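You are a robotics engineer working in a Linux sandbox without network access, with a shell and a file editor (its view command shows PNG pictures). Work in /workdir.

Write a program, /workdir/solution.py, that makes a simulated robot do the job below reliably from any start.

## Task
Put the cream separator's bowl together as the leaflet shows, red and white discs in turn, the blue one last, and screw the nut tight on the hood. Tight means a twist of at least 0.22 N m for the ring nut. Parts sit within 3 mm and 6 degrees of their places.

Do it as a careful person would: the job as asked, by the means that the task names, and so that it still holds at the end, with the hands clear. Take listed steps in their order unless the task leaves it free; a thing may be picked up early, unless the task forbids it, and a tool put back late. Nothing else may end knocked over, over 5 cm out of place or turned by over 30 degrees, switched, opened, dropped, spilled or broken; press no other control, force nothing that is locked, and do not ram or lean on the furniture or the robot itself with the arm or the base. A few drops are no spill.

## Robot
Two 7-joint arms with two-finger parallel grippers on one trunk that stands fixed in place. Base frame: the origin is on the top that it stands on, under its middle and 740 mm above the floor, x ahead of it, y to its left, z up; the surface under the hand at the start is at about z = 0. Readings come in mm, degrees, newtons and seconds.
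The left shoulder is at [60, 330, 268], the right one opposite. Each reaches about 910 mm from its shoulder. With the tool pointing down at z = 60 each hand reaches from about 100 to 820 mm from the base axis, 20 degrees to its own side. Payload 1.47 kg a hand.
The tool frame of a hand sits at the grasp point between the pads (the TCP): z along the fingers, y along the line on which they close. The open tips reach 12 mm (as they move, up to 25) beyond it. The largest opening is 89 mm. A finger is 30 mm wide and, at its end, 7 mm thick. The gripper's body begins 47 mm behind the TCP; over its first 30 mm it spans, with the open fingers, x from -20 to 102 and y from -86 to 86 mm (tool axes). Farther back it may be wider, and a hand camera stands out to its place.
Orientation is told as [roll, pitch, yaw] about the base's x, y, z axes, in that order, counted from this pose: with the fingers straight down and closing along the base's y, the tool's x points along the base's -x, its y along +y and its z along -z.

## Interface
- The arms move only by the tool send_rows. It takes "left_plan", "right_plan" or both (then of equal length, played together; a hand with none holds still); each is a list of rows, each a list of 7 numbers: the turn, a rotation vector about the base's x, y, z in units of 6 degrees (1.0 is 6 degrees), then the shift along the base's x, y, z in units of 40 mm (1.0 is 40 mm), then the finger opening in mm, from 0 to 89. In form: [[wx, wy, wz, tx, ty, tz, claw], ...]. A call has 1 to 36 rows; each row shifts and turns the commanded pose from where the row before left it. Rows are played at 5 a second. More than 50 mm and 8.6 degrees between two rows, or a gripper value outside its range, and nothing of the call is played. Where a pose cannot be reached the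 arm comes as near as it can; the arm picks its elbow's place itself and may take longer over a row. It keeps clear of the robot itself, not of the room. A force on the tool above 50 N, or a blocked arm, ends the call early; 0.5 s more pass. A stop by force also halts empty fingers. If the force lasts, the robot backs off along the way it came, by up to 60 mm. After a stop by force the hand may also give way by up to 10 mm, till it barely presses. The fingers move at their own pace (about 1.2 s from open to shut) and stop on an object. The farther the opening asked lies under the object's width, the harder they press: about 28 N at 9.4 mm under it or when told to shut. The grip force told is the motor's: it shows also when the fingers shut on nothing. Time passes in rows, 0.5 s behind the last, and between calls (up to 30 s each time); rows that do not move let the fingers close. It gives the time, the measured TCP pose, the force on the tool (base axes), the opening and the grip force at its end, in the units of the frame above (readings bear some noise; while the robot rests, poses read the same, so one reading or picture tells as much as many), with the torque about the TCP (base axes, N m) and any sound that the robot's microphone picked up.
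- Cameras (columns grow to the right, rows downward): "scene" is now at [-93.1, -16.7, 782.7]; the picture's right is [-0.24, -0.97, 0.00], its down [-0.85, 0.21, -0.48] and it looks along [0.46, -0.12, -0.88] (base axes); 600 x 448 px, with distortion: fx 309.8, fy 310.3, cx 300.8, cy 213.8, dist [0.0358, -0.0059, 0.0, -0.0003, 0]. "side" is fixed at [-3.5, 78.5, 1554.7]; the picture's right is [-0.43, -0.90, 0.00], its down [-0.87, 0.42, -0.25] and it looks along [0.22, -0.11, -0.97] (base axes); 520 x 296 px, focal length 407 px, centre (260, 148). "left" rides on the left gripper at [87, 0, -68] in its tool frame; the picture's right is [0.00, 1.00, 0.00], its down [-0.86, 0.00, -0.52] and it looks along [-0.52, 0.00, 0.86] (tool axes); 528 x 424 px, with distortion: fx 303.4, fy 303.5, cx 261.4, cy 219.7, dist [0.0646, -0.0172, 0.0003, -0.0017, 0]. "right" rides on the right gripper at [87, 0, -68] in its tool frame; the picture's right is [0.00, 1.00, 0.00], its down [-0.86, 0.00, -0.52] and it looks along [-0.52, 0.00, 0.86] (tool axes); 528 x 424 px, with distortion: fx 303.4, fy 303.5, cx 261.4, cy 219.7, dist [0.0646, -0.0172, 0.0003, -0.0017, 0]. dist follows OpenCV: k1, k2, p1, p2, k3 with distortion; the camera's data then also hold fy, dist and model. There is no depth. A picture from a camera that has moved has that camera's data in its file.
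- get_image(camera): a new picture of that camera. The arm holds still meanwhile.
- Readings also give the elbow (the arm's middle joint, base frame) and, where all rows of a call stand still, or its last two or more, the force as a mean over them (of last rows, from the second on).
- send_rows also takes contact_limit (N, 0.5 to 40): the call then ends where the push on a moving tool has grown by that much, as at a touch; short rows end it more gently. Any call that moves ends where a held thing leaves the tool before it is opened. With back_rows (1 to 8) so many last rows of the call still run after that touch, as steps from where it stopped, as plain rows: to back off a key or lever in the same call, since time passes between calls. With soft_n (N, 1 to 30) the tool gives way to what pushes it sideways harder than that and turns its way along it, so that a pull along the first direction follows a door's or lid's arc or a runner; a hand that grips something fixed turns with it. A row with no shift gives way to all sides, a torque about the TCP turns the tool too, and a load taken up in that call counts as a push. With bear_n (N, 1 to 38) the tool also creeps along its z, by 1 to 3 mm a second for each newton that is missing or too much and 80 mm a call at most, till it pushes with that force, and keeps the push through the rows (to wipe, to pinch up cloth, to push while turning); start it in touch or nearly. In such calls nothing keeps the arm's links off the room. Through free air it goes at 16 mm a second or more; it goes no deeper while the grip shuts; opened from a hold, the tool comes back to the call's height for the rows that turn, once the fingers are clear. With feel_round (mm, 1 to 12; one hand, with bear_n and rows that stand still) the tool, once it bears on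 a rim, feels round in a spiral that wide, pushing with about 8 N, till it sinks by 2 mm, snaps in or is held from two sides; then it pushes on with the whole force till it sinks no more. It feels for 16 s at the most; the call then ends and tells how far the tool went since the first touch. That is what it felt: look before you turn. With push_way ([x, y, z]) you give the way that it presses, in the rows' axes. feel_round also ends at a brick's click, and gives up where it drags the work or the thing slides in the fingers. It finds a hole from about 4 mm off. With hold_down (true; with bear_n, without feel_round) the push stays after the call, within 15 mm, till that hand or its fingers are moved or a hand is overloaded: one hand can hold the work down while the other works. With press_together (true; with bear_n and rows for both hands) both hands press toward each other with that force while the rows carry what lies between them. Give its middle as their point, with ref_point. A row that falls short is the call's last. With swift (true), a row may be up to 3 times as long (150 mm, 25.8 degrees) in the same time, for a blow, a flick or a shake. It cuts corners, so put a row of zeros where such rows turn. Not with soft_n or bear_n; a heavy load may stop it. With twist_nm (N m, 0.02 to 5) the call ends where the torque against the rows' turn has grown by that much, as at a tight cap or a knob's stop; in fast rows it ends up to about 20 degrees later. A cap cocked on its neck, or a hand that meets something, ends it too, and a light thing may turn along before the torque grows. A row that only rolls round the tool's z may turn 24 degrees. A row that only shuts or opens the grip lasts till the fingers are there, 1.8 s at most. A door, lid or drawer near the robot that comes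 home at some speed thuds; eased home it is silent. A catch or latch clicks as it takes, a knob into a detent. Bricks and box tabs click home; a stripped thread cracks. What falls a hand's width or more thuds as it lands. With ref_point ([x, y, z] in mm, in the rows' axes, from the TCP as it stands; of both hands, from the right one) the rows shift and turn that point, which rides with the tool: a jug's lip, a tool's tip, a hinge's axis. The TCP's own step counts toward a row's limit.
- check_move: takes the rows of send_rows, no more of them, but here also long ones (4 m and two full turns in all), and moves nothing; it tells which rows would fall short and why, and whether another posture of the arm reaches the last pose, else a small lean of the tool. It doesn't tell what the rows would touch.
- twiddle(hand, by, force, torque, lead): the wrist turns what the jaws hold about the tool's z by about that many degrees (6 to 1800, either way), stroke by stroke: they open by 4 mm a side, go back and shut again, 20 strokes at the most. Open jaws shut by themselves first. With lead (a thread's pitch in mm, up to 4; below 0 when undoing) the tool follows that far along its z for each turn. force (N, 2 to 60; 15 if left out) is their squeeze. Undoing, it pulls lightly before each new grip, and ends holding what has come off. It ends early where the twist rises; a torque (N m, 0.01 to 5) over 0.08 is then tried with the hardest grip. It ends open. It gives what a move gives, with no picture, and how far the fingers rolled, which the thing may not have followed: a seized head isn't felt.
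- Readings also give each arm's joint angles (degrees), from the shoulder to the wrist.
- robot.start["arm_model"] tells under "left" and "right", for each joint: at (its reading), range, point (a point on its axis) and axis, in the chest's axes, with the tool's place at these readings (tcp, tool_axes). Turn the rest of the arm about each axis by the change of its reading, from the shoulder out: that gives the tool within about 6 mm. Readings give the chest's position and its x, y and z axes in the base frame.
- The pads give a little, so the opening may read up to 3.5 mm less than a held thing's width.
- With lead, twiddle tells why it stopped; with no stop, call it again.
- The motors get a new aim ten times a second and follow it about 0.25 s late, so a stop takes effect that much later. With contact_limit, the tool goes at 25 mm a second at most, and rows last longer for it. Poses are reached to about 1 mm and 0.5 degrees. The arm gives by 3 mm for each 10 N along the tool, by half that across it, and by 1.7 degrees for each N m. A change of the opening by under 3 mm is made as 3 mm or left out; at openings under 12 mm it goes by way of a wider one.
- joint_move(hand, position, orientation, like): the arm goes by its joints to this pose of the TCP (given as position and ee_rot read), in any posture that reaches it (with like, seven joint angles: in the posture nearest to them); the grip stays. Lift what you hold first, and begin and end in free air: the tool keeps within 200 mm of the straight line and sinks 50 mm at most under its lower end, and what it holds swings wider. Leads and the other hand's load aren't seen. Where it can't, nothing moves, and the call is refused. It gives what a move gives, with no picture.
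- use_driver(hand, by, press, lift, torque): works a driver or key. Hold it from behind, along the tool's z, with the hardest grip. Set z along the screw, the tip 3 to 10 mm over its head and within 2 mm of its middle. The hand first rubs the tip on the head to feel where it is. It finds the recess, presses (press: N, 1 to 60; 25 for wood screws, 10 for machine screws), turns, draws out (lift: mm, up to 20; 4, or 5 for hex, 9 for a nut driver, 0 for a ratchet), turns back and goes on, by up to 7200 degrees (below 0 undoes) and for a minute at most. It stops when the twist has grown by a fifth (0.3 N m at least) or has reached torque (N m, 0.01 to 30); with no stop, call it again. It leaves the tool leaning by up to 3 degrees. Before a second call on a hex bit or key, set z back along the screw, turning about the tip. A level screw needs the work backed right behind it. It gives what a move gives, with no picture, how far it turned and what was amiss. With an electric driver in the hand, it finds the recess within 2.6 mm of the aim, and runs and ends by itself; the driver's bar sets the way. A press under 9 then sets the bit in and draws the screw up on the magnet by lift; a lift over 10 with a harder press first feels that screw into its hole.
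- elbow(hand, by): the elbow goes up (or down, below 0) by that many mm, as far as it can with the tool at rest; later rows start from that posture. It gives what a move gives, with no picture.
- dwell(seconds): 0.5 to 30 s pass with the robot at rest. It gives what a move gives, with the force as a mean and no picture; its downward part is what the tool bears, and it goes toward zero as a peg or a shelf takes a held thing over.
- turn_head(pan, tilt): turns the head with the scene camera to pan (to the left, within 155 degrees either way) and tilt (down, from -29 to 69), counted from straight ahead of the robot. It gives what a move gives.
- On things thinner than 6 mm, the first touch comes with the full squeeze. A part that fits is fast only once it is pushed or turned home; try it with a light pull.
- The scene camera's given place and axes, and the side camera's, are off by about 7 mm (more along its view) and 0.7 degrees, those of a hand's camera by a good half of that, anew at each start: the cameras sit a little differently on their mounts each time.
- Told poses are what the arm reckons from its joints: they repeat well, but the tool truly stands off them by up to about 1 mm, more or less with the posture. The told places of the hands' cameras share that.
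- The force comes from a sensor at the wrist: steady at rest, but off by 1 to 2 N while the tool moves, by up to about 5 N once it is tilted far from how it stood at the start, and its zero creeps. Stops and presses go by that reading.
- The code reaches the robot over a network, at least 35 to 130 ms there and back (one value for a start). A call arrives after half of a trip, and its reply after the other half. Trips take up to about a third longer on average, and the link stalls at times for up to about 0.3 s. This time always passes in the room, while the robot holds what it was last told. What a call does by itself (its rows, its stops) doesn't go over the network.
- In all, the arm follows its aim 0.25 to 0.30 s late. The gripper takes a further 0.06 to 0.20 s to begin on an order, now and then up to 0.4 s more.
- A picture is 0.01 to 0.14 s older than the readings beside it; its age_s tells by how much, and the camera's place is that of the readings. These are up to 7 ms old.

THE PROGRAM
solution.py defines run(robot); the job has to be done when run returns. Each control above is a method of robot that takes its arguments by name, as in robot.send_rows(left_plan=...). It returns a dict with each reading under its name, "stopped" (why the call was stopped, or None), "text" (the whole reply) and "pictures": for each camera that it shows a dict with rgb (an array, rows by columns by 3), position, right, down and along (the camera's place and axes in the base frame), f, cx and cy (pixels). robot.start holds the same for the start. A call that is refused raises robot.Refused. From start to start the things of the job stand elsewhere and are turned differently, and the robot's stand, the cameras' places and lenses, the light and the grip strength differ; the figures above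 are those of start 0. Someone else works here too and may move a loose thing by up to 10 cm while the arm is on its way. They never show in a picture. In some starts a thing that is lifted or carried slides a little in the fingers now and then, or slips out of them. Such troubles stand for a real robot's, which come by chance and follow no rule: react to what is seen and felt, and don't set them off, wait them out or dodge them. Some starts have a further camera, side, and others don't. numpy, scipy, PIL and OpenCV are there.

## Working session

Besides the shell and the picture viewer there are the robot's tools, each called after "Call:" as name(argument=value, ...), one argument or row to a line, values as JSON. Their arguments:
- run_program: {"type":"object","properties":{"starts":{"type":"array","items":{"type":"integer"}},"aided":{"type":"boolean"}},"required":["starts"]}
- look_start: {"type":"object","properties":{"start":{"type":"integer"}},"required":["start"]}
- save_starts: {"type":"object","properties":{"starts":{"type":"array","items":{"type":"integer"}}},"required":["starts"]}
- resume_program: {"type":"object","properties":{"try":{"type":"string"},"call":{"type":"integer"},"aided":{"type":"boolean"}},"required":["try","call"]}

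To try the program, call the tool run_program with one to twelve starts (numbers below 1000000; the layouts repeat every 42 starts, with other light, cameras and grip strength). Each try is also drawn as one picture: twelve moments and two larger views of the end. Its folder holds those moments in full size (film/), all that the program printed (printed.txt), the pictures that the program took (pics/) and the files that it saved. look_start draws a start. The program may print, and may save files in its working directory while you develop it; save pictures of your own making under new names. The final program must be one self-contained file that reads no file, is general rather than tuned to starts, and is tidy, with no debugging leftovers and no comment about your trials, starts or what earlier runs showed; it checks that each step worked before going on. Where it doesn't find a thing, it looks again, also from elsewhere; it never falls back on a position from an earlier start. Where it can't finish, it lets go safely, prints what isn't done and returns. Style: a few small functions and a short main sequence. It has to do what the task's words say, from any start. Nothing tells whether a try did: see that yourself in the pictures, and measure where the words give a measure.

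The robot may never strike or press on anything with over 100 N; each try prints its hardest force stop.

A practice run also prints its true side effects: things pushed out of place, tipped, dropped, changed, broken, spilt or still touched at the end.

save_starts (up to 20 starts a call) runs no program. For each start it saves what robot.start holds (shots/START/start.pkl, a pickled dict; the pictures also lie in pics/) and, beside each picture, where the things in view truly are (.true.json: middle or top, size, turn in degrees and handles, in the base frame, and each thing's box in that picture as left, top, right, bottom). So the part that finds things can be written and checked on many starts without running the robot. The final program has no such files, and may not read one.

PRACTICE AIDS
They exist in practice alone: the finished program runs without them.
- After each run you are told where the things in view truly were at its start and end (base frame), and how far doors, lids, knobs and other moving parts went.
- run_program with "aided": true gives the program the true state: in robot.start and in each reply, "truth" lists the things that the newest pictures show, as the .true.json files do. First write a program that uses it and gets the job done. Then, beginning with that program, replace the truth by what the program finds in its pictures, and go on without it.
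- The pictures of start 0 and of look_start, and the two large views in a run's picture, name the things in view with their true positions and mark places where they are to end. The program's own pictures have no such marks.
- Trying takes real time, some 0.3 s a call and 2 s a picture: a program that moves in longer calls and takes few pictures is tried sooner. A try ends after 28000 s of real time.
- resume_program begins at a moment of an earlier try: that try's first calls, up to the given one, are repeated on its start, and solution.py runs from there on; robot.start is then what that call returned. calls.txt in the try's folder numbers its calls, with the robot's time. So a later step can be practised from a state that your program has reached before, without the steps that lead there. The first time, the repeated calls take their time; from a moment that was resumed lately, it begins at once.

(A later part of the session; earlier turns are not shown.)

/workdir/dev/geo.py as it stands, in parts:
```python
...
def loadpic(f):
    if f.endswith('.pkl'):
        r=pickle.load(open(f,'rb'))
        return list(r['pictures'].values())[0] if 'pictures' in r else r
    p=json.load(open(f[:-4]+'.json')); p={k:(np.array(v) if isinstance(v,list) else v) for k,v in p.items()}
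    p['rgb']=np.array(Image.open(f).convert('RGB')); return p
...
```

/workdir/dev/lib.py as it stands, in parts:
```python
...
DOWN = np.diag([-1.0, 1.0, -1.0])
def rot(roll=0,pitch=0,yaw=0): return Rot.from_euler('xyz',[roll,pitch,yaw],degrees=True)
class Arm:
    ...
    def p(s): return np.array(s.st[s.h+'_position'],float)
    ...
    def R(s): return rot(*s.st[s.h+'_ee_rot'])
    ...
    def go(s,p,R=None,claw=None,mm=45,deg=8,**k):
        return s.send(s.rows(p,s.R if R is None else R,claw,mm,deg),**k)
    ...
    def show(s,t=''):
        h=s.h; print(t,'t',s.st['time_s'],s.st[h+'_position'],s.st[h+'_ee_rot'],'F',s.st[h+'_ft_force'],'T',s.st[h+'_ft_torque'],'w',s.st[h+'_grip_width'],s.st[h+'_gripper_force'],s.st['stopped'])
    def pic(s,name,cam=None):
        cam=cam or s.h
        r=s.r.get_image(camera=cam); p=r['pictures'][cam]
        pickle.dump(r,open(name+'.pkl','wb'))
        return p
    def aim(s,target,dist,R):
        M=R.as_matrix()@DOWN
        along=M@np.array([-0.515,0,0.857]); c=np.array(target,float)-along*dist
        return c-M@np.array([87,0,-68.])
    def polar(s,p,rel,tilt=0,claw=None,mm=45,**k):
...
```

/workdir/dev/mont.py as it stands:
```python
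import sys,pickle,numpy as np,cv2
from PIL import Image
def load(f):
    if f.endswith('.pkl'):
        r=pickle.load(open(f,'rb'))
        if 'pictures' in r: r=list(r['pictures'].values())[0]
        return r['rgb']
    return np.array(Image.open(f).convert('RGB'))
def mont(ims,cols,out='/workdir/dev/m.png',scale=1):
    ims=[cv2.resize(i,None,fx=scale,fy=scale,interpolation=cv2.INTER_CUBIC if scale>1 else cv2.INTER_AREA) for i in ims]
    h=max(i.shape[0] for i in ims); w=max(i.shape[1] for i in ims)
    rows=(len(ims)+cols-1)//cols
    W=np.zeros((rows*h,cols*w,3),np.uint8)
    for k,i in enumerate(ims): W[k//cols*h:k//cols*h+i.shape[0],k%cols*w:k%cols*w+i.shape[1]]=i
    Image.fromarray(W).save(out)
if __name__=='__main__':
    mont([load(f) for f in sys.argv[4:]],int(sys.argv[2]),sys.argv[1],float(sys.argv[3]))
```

Call:
run_program(
  starts=[0],
  aided=true,
)

```text
start 0: the program ran to its end; ended at 23 s after 30 calls; force stops 0; side effects: none; picture: runs/005_start0/film.png
truly, at the start (base frame, mm): sealing ring middle [162.0, -162.0, 4.0], turned -108.0 degrees; disc carrier middle [448.0, -25.0, 42.0], turned -82.0 degrees; ribbed disc middle [222.0, -6.0, 13.0], turned -114.0 degrees; smooth disc middle [135.0, -455.0, 13.0], turned 30.0 degrees; ribbed disc middle [286.0, -374.0, 13.0], turned 72.0 degrees; smooth disc middle [421.0, 179.0, 13.0], turned 148.0 degrees; ribbed disc middle [278.0, 112.0, 13.0], turned -128.0 degrees; smooth disc middle [315.0, -539.0, 13.0], turned -64.0 degrees; cream disc middle [585.0, 213.0, 18.0], turned -146.0 degrees; bowl hood middle [434.0, -313.0, 52.0], turned 82.0 degrees; ring nut middle [503.0, -178.0, 8.0], turned 122.0 degrees; separator leaflet middle [648.0, -210.0, 133.0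], turned -88.0 degrees
truly, at the end (base frame, mm): sealing ring middle [162.0, -162.0, 4.0], turned -108.0 degrees; disc carrier middle [448.0, -25.0, 42.0], turned -82.0 degrees; ribbed disc middle [222.0, -6.0, 13.0], turned -114.0 degrees; smooth disc middle [135.0, -455.0, 13.0], turned 30.0 degrees; ribbed disc middle [286.0, -374.0, 13.0], turned 71.0 degrees; smooth disc middle [421.0, 179.0, 13.0], turned 148.0 degrees; ribbed disc middle [278.0, 112.0, 13.0], turned -128.0 degrees; smooth disc middle [315.0, -539.0, 13.0], turned -64.0 degrees; cream disc middle [585.0, 213.0, 18.0], turned -146.0 degrees; bowl hood middle [434.0, -313.0, 52.0], turned 82.0 degrees; ring nut middle [503.0, -178.0, 8.0], turned 122.0 degrees; separator leaflet middle [648.0, -210.0, 133.0], turned -88.0 degrees
one, 'text': 'every row is in reach', 'every row is in reach': ''}
(106, -92, 48) {'stopped': None, 'text': 'every row is in reach', 'every row is in reach': ''}
down t 13.8 [285.9, -373.2, 46.3] [0.1, 0.0, 168.9] F [-0.2, 0.2, 0.0] T [-0.03, -0.02, 0.0] w 50.0 0.1 None
 t 15.2 [286.3, -373.2, 46.4] [0.1, 0.1, 168.9] F [-0.2, 0.0, -0.1] T [-0.01, -0.03, 0.0] w 35.9 0.2 None
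grip t 16.4 [286.3, -373.2, 46.4] [0.1, 0.1, 168.9] F [-0.3, 0.1, 0.2] T [-0.02, -0.03, 0.0] w 31.5 24.9 None
up t 17.6 [285.3, -374.1, 119.9] [0.1, 0.2, 169.0] F [-0.2, 0.1, -0.2] T [-0.02, -0.03, -0.01] w 31.5 24.0 None
[{'name': 'ribbed disc', 'centre': [222.0, -6.0, 13.0], 'size': [74.0, 70.0, 26.0], 'yaw': -114.0, 'tilt': 0, 'foot_top_z': [0.0, 26.0]}, {'name': 'ribbed disc', 'centre': [285.0, -374.0, 87.0], 'size': [74.0, 70.0, 26.0], 'yaw': 72.0, 'tilt': 0, 'foot_top_z': [74.0, 100.0]}, {'name': 'ribbed disc', 'centre': [278.0, 112.0, 13.0], 'size': [74.0, 70.0, 26.0], 'yaw': -128.0, 'tilt': 0, 'foot_top_z': [0.0, 26.0]}]
STOP stopped in row 1 (right hand): the force on the tool changed by as much as was asked; the commanded pose now lies on the row's line, as far along as the tool got
touch t 20.4 [286.3, -373.9, 46.0] [0.1, 0.1, 168.9] F [-0.1, 0.1, 0.1] T [-0.01, -0.01, 0.0] w 31.5 24.2 stopped in row 1 (right hand): the force on the tool changed by as much as was asked; the commanded pose now lies on the row's line, as far along as the tool got
time_s: 20.4
left_position: [300.8, 600.0, 299.1]
left_ee_rot: [0.0, -0.2, 138.3]
left_ft_force: [-0.2, 0.0, 0.0]
left_ft_torque: [0.01, -0.05, -0.01]
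left_grip_width: 88.7
left_gripper_force: 0.1
left_joint angles: [-12.4, -26.7, -29.2, 127.2, -13.2, 77.0, -77.6]
left_elbow: [-34.0, 336.1, 550.0]
right_position: [286.3, -373.9, 46.0]
right_ee_rot: [0.1, 0.1, 168.9]
right_ft_force: [-0.1, 0.1, 0.1]
right_ft_torque: [-0.01, -0.01, 0.0]
right_grip_width: 31.5
right_gripper_force: 24.2
right_joint angles: [-5.0, -25.8, -8.6, 176.6, -7.8, 29.0, 5.1]
right_elbow: [-21.1, -330.9, 554.0]
right joints allow a turn about the tool's z of: [190.0, -220.0]
chest position: [-0.1, 0.1, 268.0]
chest axes: [[1.0, 0.0, 0.0], [0.0, 1.0, 0.0], [0.0, 0.0, 1.0]]
head pan, tilt: [-14.0, 61.4]
stopped in row 1 (right hand): the force on the tool changed by as much as was asked; the commanded pose now lies on the row's line, as far along as the tool got
 t 22.7 [285.9, -374.0, 120.2] [0.1, 0.3, 168.9] F [-0.1, -0.2, -0.1] T [0.03, -0.02, 0.0] w 49.6 0.1 None
```

```bash
cd /workdir; cut -c1-600 runs/005_start0/printed.txt | head -48
```

```text
 t 10.2 [285.8, -373.6, 149.6] [0.2, -0.1, 168.8] F [0.1, 0.5, 0.2] T [-0.07, 0.02, 0.0] w 88.7 0.0 None
time_s: 10.2
left_position: [300.8, 600.0, 299.1]
left_ee_rot: [0.0, -0.2, 138.3]
left_ft_force: [0.2, -0.1, -0.1]
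left_ft_torque: [0.03, 0.02, -0.01]
left_grip_width: 88.7
left_gripper_force: 0.0
left_joint angles: [-12.4, -26.7, -29.2, 127.2, -13.2, 77.0, -77.6]
left_elbow: [-34.0, 336.1, 550.0]
right_position: [285.8, -373.6, 149.6]
right_ee_rot: [0.2, -0.1, 168.8]
right_ft_force: [0.1, 0.5, 0.2]
right_ft_torque: [-0.07, 0.02, 0.0]
right_grip_width: 88.7
right_gripper_force: 0.0
right_joint angles: [-4.3, -47.5, -6.9, 168.0, -6.0, 59.5, 5.3]
right_elbow: [-120.9, -323.1, 504.0]
right joints allow a turn about the tool's z of: [240.0, -240.0]
chest position: [-0.1, 0.1, 268.0]
chest axes: [[1.0, -0.0001, 0.0], [0.0001, 1.0, 0.0], [0.0, 0.0, 1.0]]
head pan, tilt: [-14.0, 61.4]
(135, -455, 48) {'stopped': None, 'text': 'right hand would fall short: row 2 (row 2: joint 2, 4 at its end (1 is at the shoulder); short by 43.0 mm and 0.0 degrees; another posture of the arm reaches the last pose)', 'right hand would fall short': 'row 2 (row 2: joint 2, 4 at its end (1 is at the shoulder); short by 43.0 mm and 0.0 degrees; another posture of the arm reaches the last pose)'}
(186, -395, 48) {'stopped': None, 'text': 'right hand would fall short: row 2 (row 2: joint 2, 4 at its end (1 is at the shoulder); short by 46.0 mm and 0.0 degrees; another posture of the arm reaches the last pose)', 'right hand would fall short': 'row 2 (row 2: joint 2, 4 at its end (1 is at the shoulder); short by 46.0 mm and 0.0 degrees; another posture of the arm reaches the last pose)'}
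(99, -178, 30) {'stopped': None, 'text': 'right hand would fall short: row 2 (row 2: joint 2, 4 at its end (1 is at the shoulder); short by 41.0 mm and 0.0 degrees; another posture of the arm reaches the last pose)', 'right hand would fall short': 'row 2 (row 2: joint 2, 4 at its end (1 is at the shoulder); short by 41.0 mm and 0.0 degrees; another posture of the arm reaches the last pose)'}
(140, -230, 30) {'stopped': None, 'text': "right hand would fall short: row 2 (row 2: the arm would meet the robot's body; short by 111.0 mm and 0.0 degrees; another posture of the arm reaches the last pose)", 'right hand would fall short': "row 2 (row 2: the arm would meet the robot's body; short by 111.0 mm and 0.0 degrees; another posture of the arm reaches the last pose)"}
(209, -299, 48) {'stopped': None, 'text': 'right hand would fall short: row 2 (row 2: joint 2, 4 at its end (1 is at the shoulder); short by 33.0 mm and 0.0 degrees; another posture of the arm reaches the last pose)', 'right hand would fall short': 'row 2 (row 2: joint 2, 4 at its end (1 is at the shoulder); short by 33.0 mm and 0.0 degrees; another posture of the arm reaches the last pose)'}
(240, -330, 48) {'stopped': None, 'text': 'every row is in reach', 'every row is in reach': ''}
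(260, -330, 48) {'stopped': None, 'text': 'every row is in reach', 'every row is in reach': ''}
(781, -446, 48) {'stopped': None, 'text': 'right hand would fall short: row 1, 2 (row 1: the arm is stretched; short by 19.0 mm and 0.0 degrees; no clear posture reaches the last pose from here; it does with the tool turned by [-2.0, -15.0, 0.0] degrees about the base axes)', 'right hand would fall short': 'row 1, 2 (row 1: the arm is stretched; short by 19.0 mm and 0.0 degrees; no clear posture reaches the last pose from here; it does with the tool turned by [-2.0, -15.0, 0.0] degrees about the base axes)'}
(760, -400, 48) {'stopped': None, 'text': 'every row is in reach', 'every row is in reach': ''}
(828, -452, 48) {'stopped': None, 'text': 'right hand would fall short: row 1, 2 (row 1: the arm is stretched; short by 66.0 mm and 0.0 degrees; no clear posture reaches the last pose from here; it does with the tool turned by [-5.0, -30.0, 0.0] degrees about the base axes)', 'right hand would fall short': 'row 1, 2 (row 1: the arm is stretched; short by 66.0 mm and 0.0 degrees; no clear posture reaches the last pose from here; it does with the tool turned by [-5.0, -30.0, 0.0] degrees about the base axes)'}
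(44, -167, 48) {'stopped': None, 'text': "right hand would fall short: row 1, 2 (row 1: the arm would meet the robot's body; short by 171.0 mm and 57.0 degrees; another posture of the arm reaches the last pose)", 'right hand would fall short': "row 1, 2 (row 1: the arm would meet the robot's body; short by 171.0 mm and 57.0 degrees; another posture of the arm reaches the last pose)"}
(68, -154, 48) {'stopped': None, 'text': 'every row is in reach', 'every row is in reach': ''}
(102, -76, 48) {'stopped': None, 'text': 'every row is in reach', 'every row is in reach': ''}
(106, -92, 48) {'stopped': None, 'text': 'every row is in reach', 'every row is in reach': ''}
down t 13.8 [285.9, -373.2, 46.3] [0.1, 0.0, 168.9] F [-0.2, 0.2, 0.0] T [-0.03, -0.02, 0.0] w 50.0 0.1 None
 t 15.2 [286.3, -373.2, 46.4] [0.1, 0.1, 168.9] F [-0.2, 0.0, -0.1] T [-0.01, -0.03, 0.0] w 35.9 0.2 None
grip t 16.4 [286.3, -373.2, 46.4] [0.1, 0.1, 168.9] F [-0.3, 0.1, 0.2] T [-0.02, -0.03, 0.0] w 31.5 24.9 None
up t 17.6 [285.3, -374.1, 119.9] [0.1, 0.2, 169.0] F [-0.2, 0.1, -0.2] T [-0.02, -0.03, -0.01] w 31.5 24.0 None
[{'name': 'ribbed disc', 'centre': [222.0, -6.0, 13.0], 'size': [74.0, 70.0, 26.0], 'yaw': -114.0, 'tilt': 0, 'foot_top_z': [0.0, 26.0]}, {'name': 'ribbed disc', 'centre': [285.0, -374.0, 87.0], 'size': [74.0, 70.0, 26.0], 'yaw': 72.0, 'tilt': 0, 'foot_top_z': [74.0, 100.0]}, {'name': 'ribbed disc', 'centre': [278.0, 112.0, 13.0], 'size': [74.0, 70.0, 26.0], 'yaw': -128.0, 'tilt': 0, 'foot_top_z': [0.0, 26.0]}]
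STOP stopped in row 1 (right hand): the force on the tool changed by as much as was asked; the commanded pose now lies on the row's line, as far along as the tool got
touch t 20.4 [286.3, -373.9, 46.0] [0.1, 0.1, 168.9] F [-0.1, 0.1, 0.1] T [-0.01, -0.01, 0.0] w 31.5 24.2 stopped in row 1 (right hand): the force on the tool changed by as much as was asked; the commanded pose now lies on the row's line, as far along as the tool got
time_s: 20.4
left_position: [300.8, 600.0, 299.1]
left_ee_rot: [0.0, -0.2, 138.3]
left_ft_force: [-0.2, 0.0, 0.0]
left_ft_torque: [0.01, -0.05, -0.01]
```

```bash
cd /workdir; cat > dev/e4.py <<'E'
def run(robot):
    L=Arm(robot,'left'); R=Arm(robot,'right')
    def view(A,n,t,d,pitch,yaw):
        Q=rot(0,pitch,yaw); p=A.aim(t,d,Q); sy=330 if A.h=='left' else -330
        rel=(yaw-np.degrees(np.arctan2(p[1]-sy,p[0]-60)))%360
        if A.p[2]<185: A.go([*A.p[:2],190])
        A.polar([*p[:2],max(p[2],190)],rel,pitch)
        if p[2]<190: A.go(p,Q)
        A.show(n); r=robot.get_image(camera=A.h); r['state']={k:v for k,v in A.st.items() if k!='truth'}
        pickle.dump(r,open(n+'.pkl','wb'))
    L.polar([300,600,300],180)
    B=(328,-197,70)
    for i,(d,pi,y) in enumerate([(270,0,90),(270,0,180),(270,0,270),(270,0,340),(250,31,270),(250,31,120),(230,-35,110)]): view(R,f'base_R{i}',B,d,pi,y)
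    for n,t,d in [('hood',(434,-313,60),220),('carrier',(448,-25,45),210),('red',(222,-6,13),175),('white',(315,-539,13),175),('nut',(503,-178,8),160),('ring',(162,-162,4),200)]:
        views={'hood':[(0,270),(0,60),(31,270)],'carrier':[(0,270),(0,90),(-35,270)],'red':[(0,270),(0,170),(-28,260),(31,100)],'white':[(0,90),(0,200),(-30,140),(31,20)],'nut':[(0,340),(0,60)],'ring':[(0,200),(0,270),(-20,250)]}[n]
        for i,(pi,y) in enumerate(views): view(R,f'{n}_R{i}',t,d,pi,y)
    R.go([*R.p[:2],250]); R.polar([300,-600,300],180)
    for i,(d,pi,y) in enumerate([(270,0,0),(270,0,90),(270,0,180),(270,0,260),(250,31,180),(250,31,30)]): view(L,f'base_L{i}',B,d,pi,y)
    for i,(pi,y) in enumerate([(0,30),(0,270),(-30,290)]): view(L,f'blue_L{i}',(585,213,17),175,pi,y)
    L.go([*L.p[:2],250]); L.polar([100,750,350],180); R.polar([100,-750,350],180)
    robot.turn_head(pan=0,tilt=62); R.pic('scene','scene'); print(R.st['text'])
E
cat dev/lib.py dev/e4.py > solution.py
```

```text
(no output)
```

Call:
run_program(
  starts=[0],
  aided=true,
)

```text
start 0: the program ran to its end; ended at 215 s after 123 calls; force stops 0; side effects: none; picture: runs/006_start0/film.png
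truly, at the start (base frame, mm): sealing ring middle [162.0, -162.0, 4.0], turned -108.0 degrees; disc carrier middle [448.0, -25.0, 42.0], turned -82.0 degrees; ribbed disc middle [222.0, -6.0, 13.0], turned -114.0 degrees; smooth disc middle [135.0, -455.0, 13.0], turned 30.0 degrees; ribbed disc middle [286.0, -374.0, 13.0], turned 72.0 degrees; smooth disc middle [421.0, 179.0, 13.0], turned 148.0 degrees; ribbed disc middle [278.0, 112.0, 13.0], turned -128.0 degrees; smooth disc middle [315.0, -539.0, 13.0], turned -64.0 degrees; cream disc middle [585.0, 213.0, 18.0], turned -146.0 degrees; bowl hood middle [434.0, -313.0, 52.0], turned 82.0 degrees; ring nut middle [503.0, -178.0, 8.0], turned 122.0 degrees; separator leaflet middle [648.0, -210.0, 133.0], turned -88.0 degrees
truly, at the end (base frame, mm): sealing ring middle [162.0, -162.0, 4.0], turned -108.0 degrees; disc carrier middle [448.0, -25.0, 42.0], turned -82.0 degrees; ribbed disc middle [222.0, -6.0, 13.0], turned -114.0 degrees; smooth disc middle [135.0, -455.0, 13.0], turned 30.0 degrees; ribbed disc middle [286.0, -374.0, 13.0], turned 72.0 degrees; smooth disc middle [421.0, 179.0, 13.0], turned 148.0 degrees; ribbed disc middle [278.0, 112.0, 13.0], turned -128.0 degrees; smooth disc middle [315.0, -539.0, 13.0], turned -64.0 degrees; cream disc middle [585.0, 213.0, 18.0], turned -146.0 degrees; bowl hood middle [434.0, -313.0, 52.0], turned 82.0 degrees; ring nut middle [503.0, -178.0, 8.0], turned 122.0 degrees
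white_R3 t 122.1 [352.3, -525.4, 85.1] [0.0, 31.0, 20.2] F [0.2, 0.2, -0.3] T [-0.02, 0.04, 0.01] w 88.7 0.0 None
nut_R0 t 134.0 [507.0, -180.2, 77.2] [0.2, -0.1, -19.9] F [0.0, 0.1, 0.1] T [-0.01, 0.0, 0.0] w 88.7 0.0 None
nut_R1 t 144.2 [505.3, -174.2, 76.8] [0.2, -0.1, 60.4] F [0.2, 0.3, 0.1] T [-0.04, 0.03, -0.01] w 88.7 0.1 None
ring_R0 t 150.6 [177.0, -156.8, 107.5] [0.2, -0.5, -160.1] F [0.1, -0.1, -0.1] T [0.0, 0.02, -0.01] w 88.7 0.1 None
ring_R1 t 155.2 [161.7, -146.4, 108.0] [-0.1, -0.1, -90.4] F [0.2, 0.2, 0.2] T [-0.02, 0.03, 0.0] w 88.7 0.0 None
ring_R2 t 159.0 [178.6, -115.5, 96.6] [-0.1, -20.1, -110.0] F [0.2, -0.1, 0.2] T [0.03, 0.03, -0.02] w 88.7 0.1 None
base_L0 t 171.4 [277.1, -196.9, 235.6] [-0.1, 0.3, 0.1] F [0.6, 0.5, -0.2] T [-0.07, 0.08, -0.01] w 88.7 0.1 None
base_L1 t 174.6 [326.9, -249.7, 233.7] [-0.3, -0.1, 90.0] F [0.2, -0.2, 0.1] T [0.03, 0.03, -0.01] w 88.7 0.0 None
base_L2 t 177.5 [379.8, -196.2, 232.7] [0.1, -0.1, -180.0] F [-0.3, 0.5, -0.2] T [-0.08, -0.05, -0.01] w 88.7 0.2 None
base_L3 t 180.4 [337.3, -145.5, 234.9] [0.2, -0.1, -99.8] F [0.4, -0.1, 0.0] T [0.02, 0.04, -0.01] w 88.7 0.1 None
base_L4 t 183.5 [288.4, -197.7, 217.3] [-0.3, 31.2, 179.4] F [0.1, -0.2, 0.2] T [0.05, 0.02, -0.02] w 88.7 0.0 None
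base_L5 t 188.0 [362.2, -177.0, 216.3] [0.0, 30.6, 30.3] F [-0.6, -0.5, 0.1] T [0.07, -0.1, -0.02] w 88.7 0.1 None
blue_L0 t 192.2 [582.8, 211.6, 100.1] [0.0, -0.2, 30.3] F [0.6, -0.1, 0.3] T [0.03, 0.08, -0.01] w 88.7 0.0 None
blue_L1 t 201.2 [584.8, 216.7, 98.8] [0.0, 0.1, -90.5] F [0.0, -0.1, 0.5] T [0.03, -0.01, 0.0] w 88.7 0.1 None
blue_L2 t 205.5 [569.4, 254.6, 86.2] [0.2, -29.9, -70.1] F [0.0, -0.4, -0.4] T [0.02, -0.01, -0.02] w 88.7 0.1 None
time_s: 213.6
left_position: [99.4, 749.7, 349.5]
left_ee_rot: [-0.2, -0.3, -95.5]
left_ft_force: [0.3, -0.3, 0.0]
left_ft_torque: [0.04, 0.04, -0.01]
left_grip_width: 88.7
left_gripper_force: 0.1
left_joint angles: [-10.4, -25.9, -58.9, 107.4, -22.1, 87.2, 19.3]
left_elbow: [-49.9, 355.9, 543.0]
right_position: [99.1, -749.9, 350.3]
right_ee_rot: [-0.2, -0.1, 95.5]
right_ft_force: [0.1, -0.2, 0.0]
right_ft_torque: [0.02, 0.01, 0.01]
right_grip_width: 88.7
right_gripper_force: 0.0
right_joint angles: [6.0, -42.1, -62.4, 105.7, -36.4, 95.6, 31.6]
right_elbow: [-112.0, -395.0, 501.9]
right joints allow a turn about the tool's z of: [160.0, -230.0]
chest position: [-0.1, 0.1, 268.0]
chest axes: [[1.0, 0.0, 0.0], [0.0, 1.0, 0.0], [0.0, 0.0, 1.0]]
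head pan, tilt: [-14.0, 61.4]
```

```bash
cd /workdir/runs/006_start0; python3 ../../dev/mont.py ../../dev/m.png 6 0.6 *_[RL]?.pkl scene.pkl; python3 -c "
import pickle
r=pickle.load(open('base_R0.pkl','rb')); print({k:v for k,v in r.items() if k not in ('pictures','truth','state')})"
```

```text
{'stopped': None, 'text': 'taken', 'taken': ''}
```

View /workdir/dev/m.png

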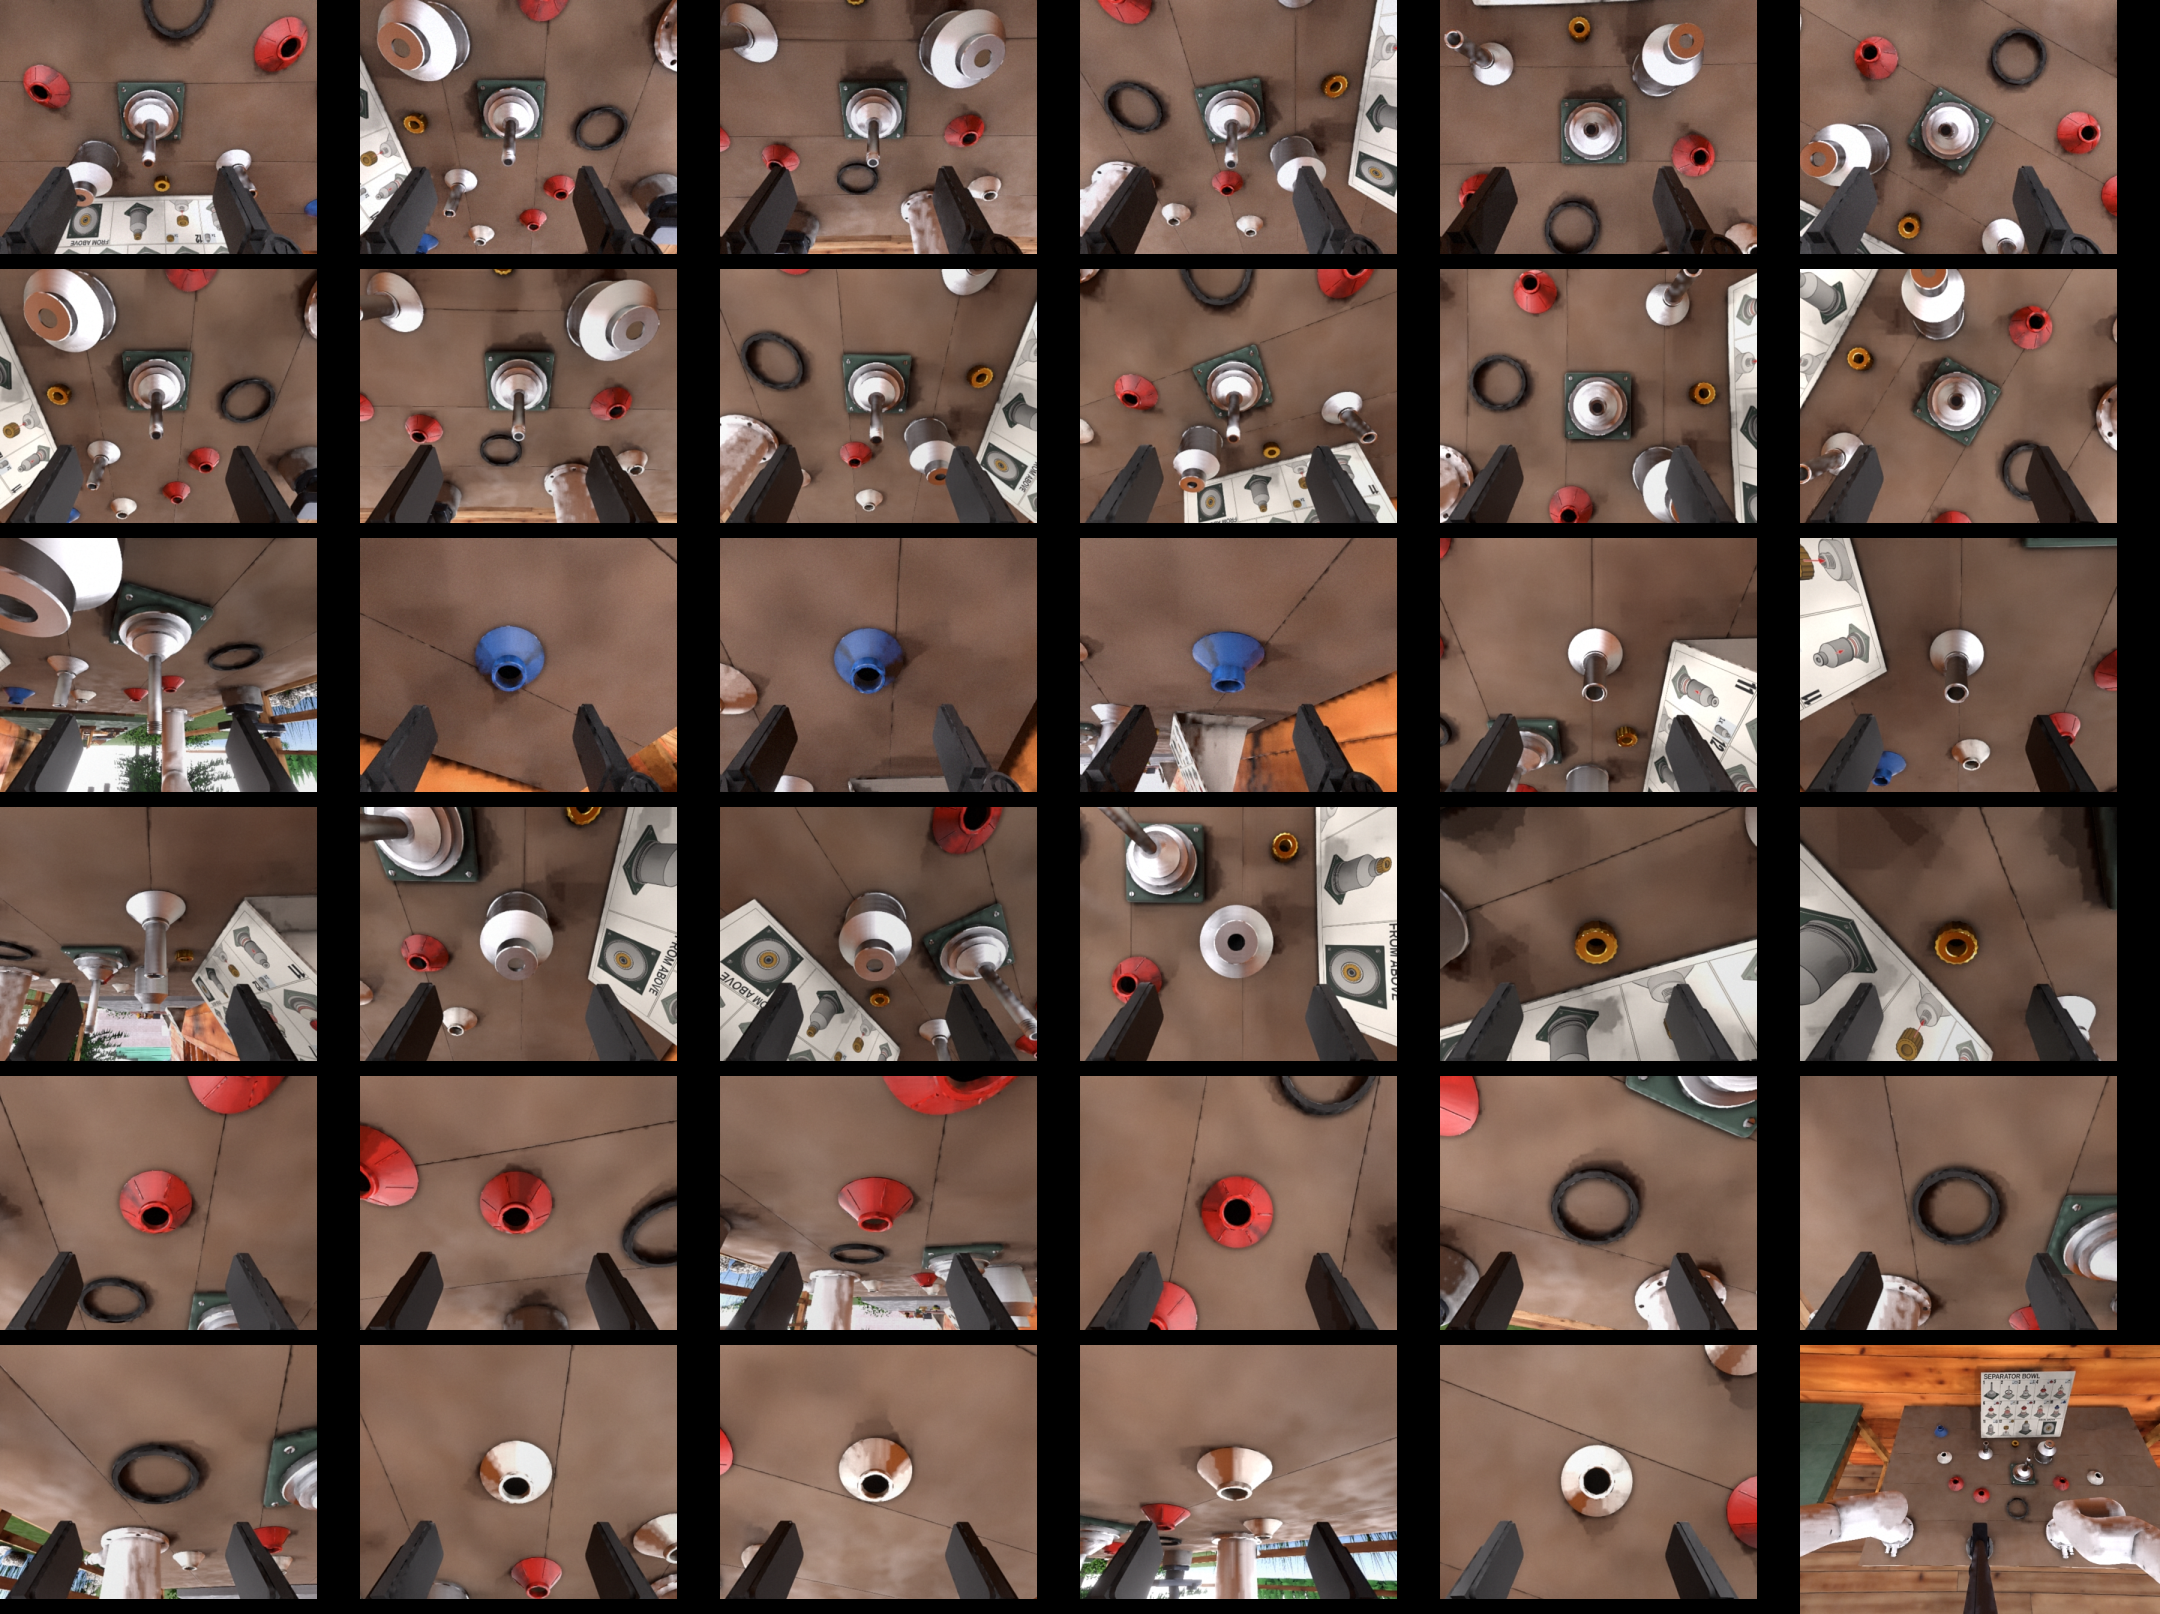

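```bash
cd /workdir/dev; cat > mount.py <<'E'
import pickle,numpy as np
from lib import *
np.set_printoptions(precision=3,suppress=True,linewidth=200)
for s in range(0,30,2):
    st=pickle.load(open(f'../shots/{s}/start.pkl','rb'))
    for h in ['left','right']:
        M=rot(*st[h+'_ee_rot']).as_matrix()@DOWN; p=st['pictures'][h]
        print(s,h,M.T@(p['position']-st[h+'_position']),M.T@p['along'],p['f'],p['cx'],p['cy'],p['dist'],p['rgb'].shape)
    p=st['pictures']['scene']; print('     ',p['position'],p['f'],p['rgb'].shape,st['arm_model']['left']['point'][0])
E
python3 mount.py
cat > fit.py <<'E'
import numpy as np,cv2
from scipy.spatial.transform import Rotation as Rot
from scipy.optimize import least_squares
from geo import loadpic
class View:
    def __init__(s,pic,fix=np.zeros(6)):
        s.pic=pic; s.fix=fix
        s.lab=cv2.GaussianBlur(cv2.cvtColor(pic['rgb'].astype(np.float32)/255,cv2.COLOR_RGB2Lab),(0,0),0.7)*np.float32([1,2,2])
    def pose(s):
        p=s.pic; A=np.array([p['right'],p['down'],p['along']]).T
        return p['position']+A@s.fix[:3], A@Rot.from_rotvec(s.fix[3:],degrees=True).as_matrix()
    def project(s,X):
        p=s.pic; e,A=s.pose(); d=(X-e)@A; x=d[...,0]/d[...,2]; y=d[...,1]/d[...,2]
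        k1,k2,p1,p2,k3=p.get('dist',np.zeros(5)); r2=x*x+y*y; g=1+k1*r2+k2*r2**2+k3*r2**3
        u=x*g+2*p1*x*y+p2*(r2+2*x*x); v=y*g+p1*(r2+2*y*y)+2*p2*x*y
        return np.stack([u*p['f']+p['cx'],v*p.get('fy',p['f'])+p['cy']],-1)
def inside(prof,X):
    r=np.hypot(X[...,0],X[...,1]); z=X[...,2]; c=np.zeros(r.shape,bool)
    for (r0,z0),(r1,z1) in zip(prof,np.roll(prof,-1,0)):
        if z0!=z1: c^=((z0>z)!=(z1>z))&(r<r0+(z-z0)*(r1-r0)/(z1-z0))
    return c
def outline(prof,eye,step=2.0):
    """samples: (index along profile, angle, is_circle, occluding)"""
    prof=np.array(prof,float); S=[]; rho=np.hypot(*eye[:2]); ph0=np.arctan2(eye[1],eye[0])
    d=np.diff(prof,axis=0); N=np.c_[d[:,1],-d[:,0]]; N/=np.linalg.norm(N,axis=1)[:,None]
    for i,(r,z) in enumerate(prof):
        if r<1: continue
        ph=np.linspace(0,2*np.pi,max(24,int(2*np.pi*r/step)),endpoint=False)
        f=lambda j:(N[j,0]*(rho*np.cos(ph-ph0)-r)+N[j,1]*(eye[2]-z)>0) if 0<=j<len(N) else np.zeros(len(ph),bool)
        a,b=f(i-1),f(i)
        S+=[(i,p,1,o) for p,o,v in zip(ph,a^b,a|b) if v]
    for j,(nr,nz) in enumerate(N):
        if nr<0.05: continue
        c=(prof[j,0]-nz*(eye[2]-prof[j,1])/nr)/max(rho,1e-6)
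        if abs(c)<1:
            n=int(np.linalg.norm(d[j])/step)
            S+=[(j+(k+.5)/n,ph0+sg*np.arccos(c),0,1) for k in range(n) for sg in(-1,1)]
    S=np.array(S); X,_=points(prof,S); u=eye-X; u/=np.linalg.norm(u,axis=1)[:,None]
    t=np.arange(1.5,130,1.5)
    thin=prof.copy()
    hid=inside(thin,X[:,None]+t[None,:,None]*u[:,None]+(1-S[:,2])[:,None,None]*0.1*np.c_[np.cos(S[:,1]),np.sin(S[:,1]),0*S[:,1]][:,None]).any(1)
    return S[~hid]
def points(prof,S):
    prof=np.array(prof,float); k=np.arange(len(prof))
    def at(i,ph): r=np.interp(i,k,prof[:,0]); return np.c_[r*np.cos(ph),r*np.sin(ph),np.interp(i,k,prof[:,1])]
    return at(S[:,0],S[:,1]), at(S[:,0]+0.001*(1-S[:,2]),S[:,1]+0.001*S[:,2])
def edges(v,uv,n,reach):
    t=np.arange(-reach-1,reach+1.01,0.25); q=(uv[:,None]+t[None,:,None]*n[:,None]).astype(np.float32)
    s=cv2.remap(v.lab,q[...,0],q[...,1],cv2.INTER_CUBIC,borderMode=cv2.BORDER_REPLICATE)
    g=np.linalg.norm(s[:,4:]-s[:,:-4],axis=2); t=t[2:-2]
    pk=(g[:,1:-1]>=g[:,:-2])&(g[:,1:-1]>g[:,2:])
    sc=np.where(pk,np.sqrt(g[:,1:-1])*np.exp(-0.5*(t[1:-1]/reach)**2),0); k=sc.argmax(1)+1; i=np.arange(len(k))
    a,b,c=g[i,k-1],g[i,k],g[i,k+1]; off=t[k]+0.25*0.5*(a-c)/np.minimum(a-2*b+c,-1e-6)
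    ok=(sc.max(1)>0)&(b>2.5)
    return np.where(ok,off,0),ok,b
def draw(v,uv,ok=None,sc=4,half=70,c=None):
    c=uv.mean(0) if c is None else c; x0,y0=(c-half).astype(int)
    im=cv2.warpAffine(v.pic['rgb'],np.float32([[sc,0,-x0*sc],[0,sc,-y0*sc]]),(2*half*sc,2*half*sc),flags=cv2.INTER_CUBIC)
    for k,p in enumerate(uv): cv2.circle(im,tuple(np.round((p-[x0,y0])*sc).astype(int)),1,(0,255,0) if ok is None or ok[k] else (255,0,255),-1)
    return im
E
python3 - <<'E'
from fit import *; from mont import mont
D='../runs/006_start0/'
ims=[]
for n,c in [('base_R1',(261,210)),('base_L1',(255,210)),('base_R4',(265,228)),('red_R2',(261,220)),('white_R2',(261,220)),('carrier_R2',(261,205)),('hood_R1',(261,220)),('nut_R1',(261,225)),('ring_R2',(261,220)),('carrier_R1',(261,215)),('blue_L2',(250,210)),('white_R1',(261,215))]:
    ims.append(draw(View(loadpic(D+n+'.pkl')),np.zeros((0,2)),sc=3,half=85,c=np.array(c)))
mont(ims,4)
E
```

```text
0 left [ 86.918   0.718 -67.747] [-0.517 -0.001  0.856] 303.4 261.4 219.7 [ 0.065 -0.017  0.    -0.002  0.   ] (424, 528, 3)
0 right [ 86.62   -0.019 -68.449] [-0.517  0.001  0.856] 303.4 261.4 219.7 [ 0.065 -0.017  0.    -0.002  0.   ] (424, 528, 3)
      [-93.1 -16.7 782.7] 309.8 (448, 600, 3) [60.0, 330.0, 0.0]
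2 left [ 85.8  -0.2 -67.8] [-0.517  0.001  0.856] 303.4 261.4 219.7 [ 0.065 -0.017  0.    -0.002  0.   ] (424, 528, 3)
2 right [ 86.4   0.  -68.2] [-0.517  0.     0.856] 303.4 261.4 219.7 [ 0.065 -0.017  0.    -0.002  0.   ] (424, 528, 3)
      [-97.9  -4.2 777. ] 287.7 (448, 600, 3) [60.0, 330.0, 0.0]
4 left [ 86.2  -0.5 -68.1] [-0.516  0.     0.857] 303.4 261.4 219.7 [ 0.065 -0.017  0.    -0.002  0.   ] (424, 528, 3)
4 right [ 86.4  -0.1 -68.3] [-0.516 -0.     0.857] 303.4 261.4 219.7 [ 0.065 -0.017  0.    -0.002  0.   ] (424, 528, 3)
      [-95.3 -13.  780.2] 286.6 (448, 600, 3) [60.0, 330.0, 0.0]
6 left [ 87.2     0.048 -68.2  ] [-0.517  0.     0.856] 303.4 261.4 219.7 [ 0.065 -0.017  0.    -0.002  0.   ] (424, 528, 3)
6 right [ 86.6    -0.051 -68.7  ] [-0.516 -0.001  0.856] 303.4 261.4 219.7 [ 0.065 -0.017  0.    -0.002  0.   ] (424, 528, 3)
      [-87.2   9.5 787.2] 296.7 (448, 600, 3) [60.0, 330.0, 0.0]
8 left [ 87.5    -0.053 -68.   ] [-0.517 -0.001  0.856] 303.4 261.4 219.7 [ 0.065 -0.017  0.    -0.002  0.   ] (424, 528, 3)
8 right [ 86.599  -0.164 -68.401] [-0.517 -0.001  0.856] 303.4 261.4 219.7 [ 0.065 -0.017  0.    -0.002  0.   ] (424, 528, 3)
      [-93.9 -23.6 784. ] 292.5 (448, 600, 3) [60.0, 330.0, 0.0]
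10 left [ 85.7  -0.1 -67.9] [-0.518  0.001  0.855] 303.4 261.4 219.7 [ 0.065 -0.017  0.    -0.002  0.   ] (424, 528, 3)
10 right [ 86.301   0.349 -68.5  ] [-0.518  0.001  0.855] 303.4 261.4 219.7 [ 0.065 -0.017  0.    -0.002  0.   ] (424, 528, 3)
      [-91.5   5.5 782.5] 260.2 (448, 600, 3) [60.0, 330.0, 0.0]
12 left [ 86.3  -0.6 -67.7] [-0.517 -0.001  0.856] 303.4 261.4 219.7 [ 0.065 -0.017  0.    -0.002  0.   ] (424, 528, 3)
12 right [ 86.6   0.  -68.3] [-0.516 -0.001  0.856] 303.4 261.4 219.7 [ 0.065 -0.017  0.    -0.002  0.   ] (424, 528, 3)
      [-92.7 -14.8 782.7] 270.4 (448, 600, 3) [60.0, 330.0, 0.0]
14 left [ 86.198  -0.95  -68.1  ] [-0.517  0.001  0.856] 303.4 261.4 219.7 [ 0.065 -0.017  0.    -0.002  0.   ] (424, 528, 3)
14 right [ 86.5   0.1 -68.5] [-0.518  0.001  0.855] 303.4 261.4 219.7 [ 0.065 -0.017  0.    -0.002  0.   ] (424, 528, 3)
      [-96.3 -11.5 779. ] 267.8 (448, 600, 3) [60.0, 330.0, 0.0]
16 left [ 86.699   0.971 -68.298] [-0.518 -0.     0.856] 303.4 261.4 219.7 [ 0.065 -0.017  0.    -0.002  0.   ] (424, 528, 3)
16 right [ 86.681   0.049 -68.551] [-0.518  0.     0.856] 303.4 261.4 219.7 [ 0.065 -0.017  0.    -0.002  0.   ] (424, 528, 3)
      [-93.4  -9.3 781.2] 309.0 (448, 600, 3) [60.0, 330.0, 0.0]
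18 left [ 87.281  -0.471 -67.952] [-0.518  0.002  0.856] 303.4 261.4 219.7 [ 0.065 -0.017  0.    -0.002  0.   ] (424, 528, 3)
18 right [ 86.419  -0.131 -68.45 ] [-0.518  0.     0.855] 303.4 261.4 219.7 [ 0.065 -0.017  0.    -0.002  0.   ] (424, 528, 3)
      [-92.4   7.7 782. ] 286.5 (448, 600, 3) [60.0, 330.0, 0.0]
20 left [ 87.62    0.347 -68.147] [-0.518  0.001  0.855] 303.4 261.4 219.7 [ 0.065 -0.017  0.    -0.002  0.   ] (424, 528, 3)
20 right [ 86.52   -0.02  -68.649] [-0.518  0.001  0.855] 303.4 261.4 219.7 [ 0.065 -0.017  0.    -0.002  0.   ] (424, 528, 3)
      [-94.1 -13.5 781.3] 242.8 (448, 600, 3) [60.0, 330.0, 0.0]
22 left [ 86.598  -0.951 -67.9  ] [-0.518  0.     0.856] 303.4 261.4 219.7 [ 0.065 -0.017  0.    -0.002  0.   ] (424, 528, 3)
22 right [ 86.4    -0.252 -68.2  ] [-0.518 -0.     0.856] 303.4 261.4 219.7 [ 0.065 -0.017  0.    -0.002  0.   ] (424, 528, 3)
      [-90.9 -21.9 786.2] 271.9 (448, 600, 3) [60.0, 330.0, 0.0]
24 left [ 85.5    -0.098 -67.7  ] [-0.518 -0.     0.856] 303.4 261.4 219.7 [ 0.065 -0.017  0.    -0.002  0.   ] (424, 528, 3)
24 right [ 86.701   0.349 -68.4  ] [-0.518 -0.001  0.856] 303.4 261.4 219.7 [ 0.065 -0.017  0.    -0.002  0.   ] (424, 528, 3)
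      [-95.8  -7.5 779. ] 278.8 (448, 600, 3) [60.0, 330.0, 0.0]
26 left [ 86.9  -1.2 -68. ] [-0.518  0.001  0.856] 303.4 261.4 219.7 [ 0.065 -0.017  0.    -0.002  0.   ] (424, 528, 3)
26 right [ 86.4     0.049 -68.7  ] [-0.517  0.001  0.856] 303.4 261.4 219.7 [ 0.065 -0.017  0.    -0.002  0.   ] (424, 528, 3)
      [-97.9 -26.5 781.5] 305.4 (448, 600, 3) [60.0, 330.0, 0.0]
28 left [ 85.897  -0.744 -68.005] [-0.516  0.001  0.856] 303.4 261.4 219.7 [ 0.065 -0.017  0.    -0.002  0.   ] (424, 528, 3)
28 right [ 86.5    -0.151 -68.6  ] [-0.517  0.002  0.856] 303.4 261.4 219.7 [ 0.065 -0.017  0.    -0.002  0.   ] (424, 528, 3)
      [-93.9 -12.6 781.3] 254.7 (448, 600, 3) [60.0, 330.0, 0.0]
```

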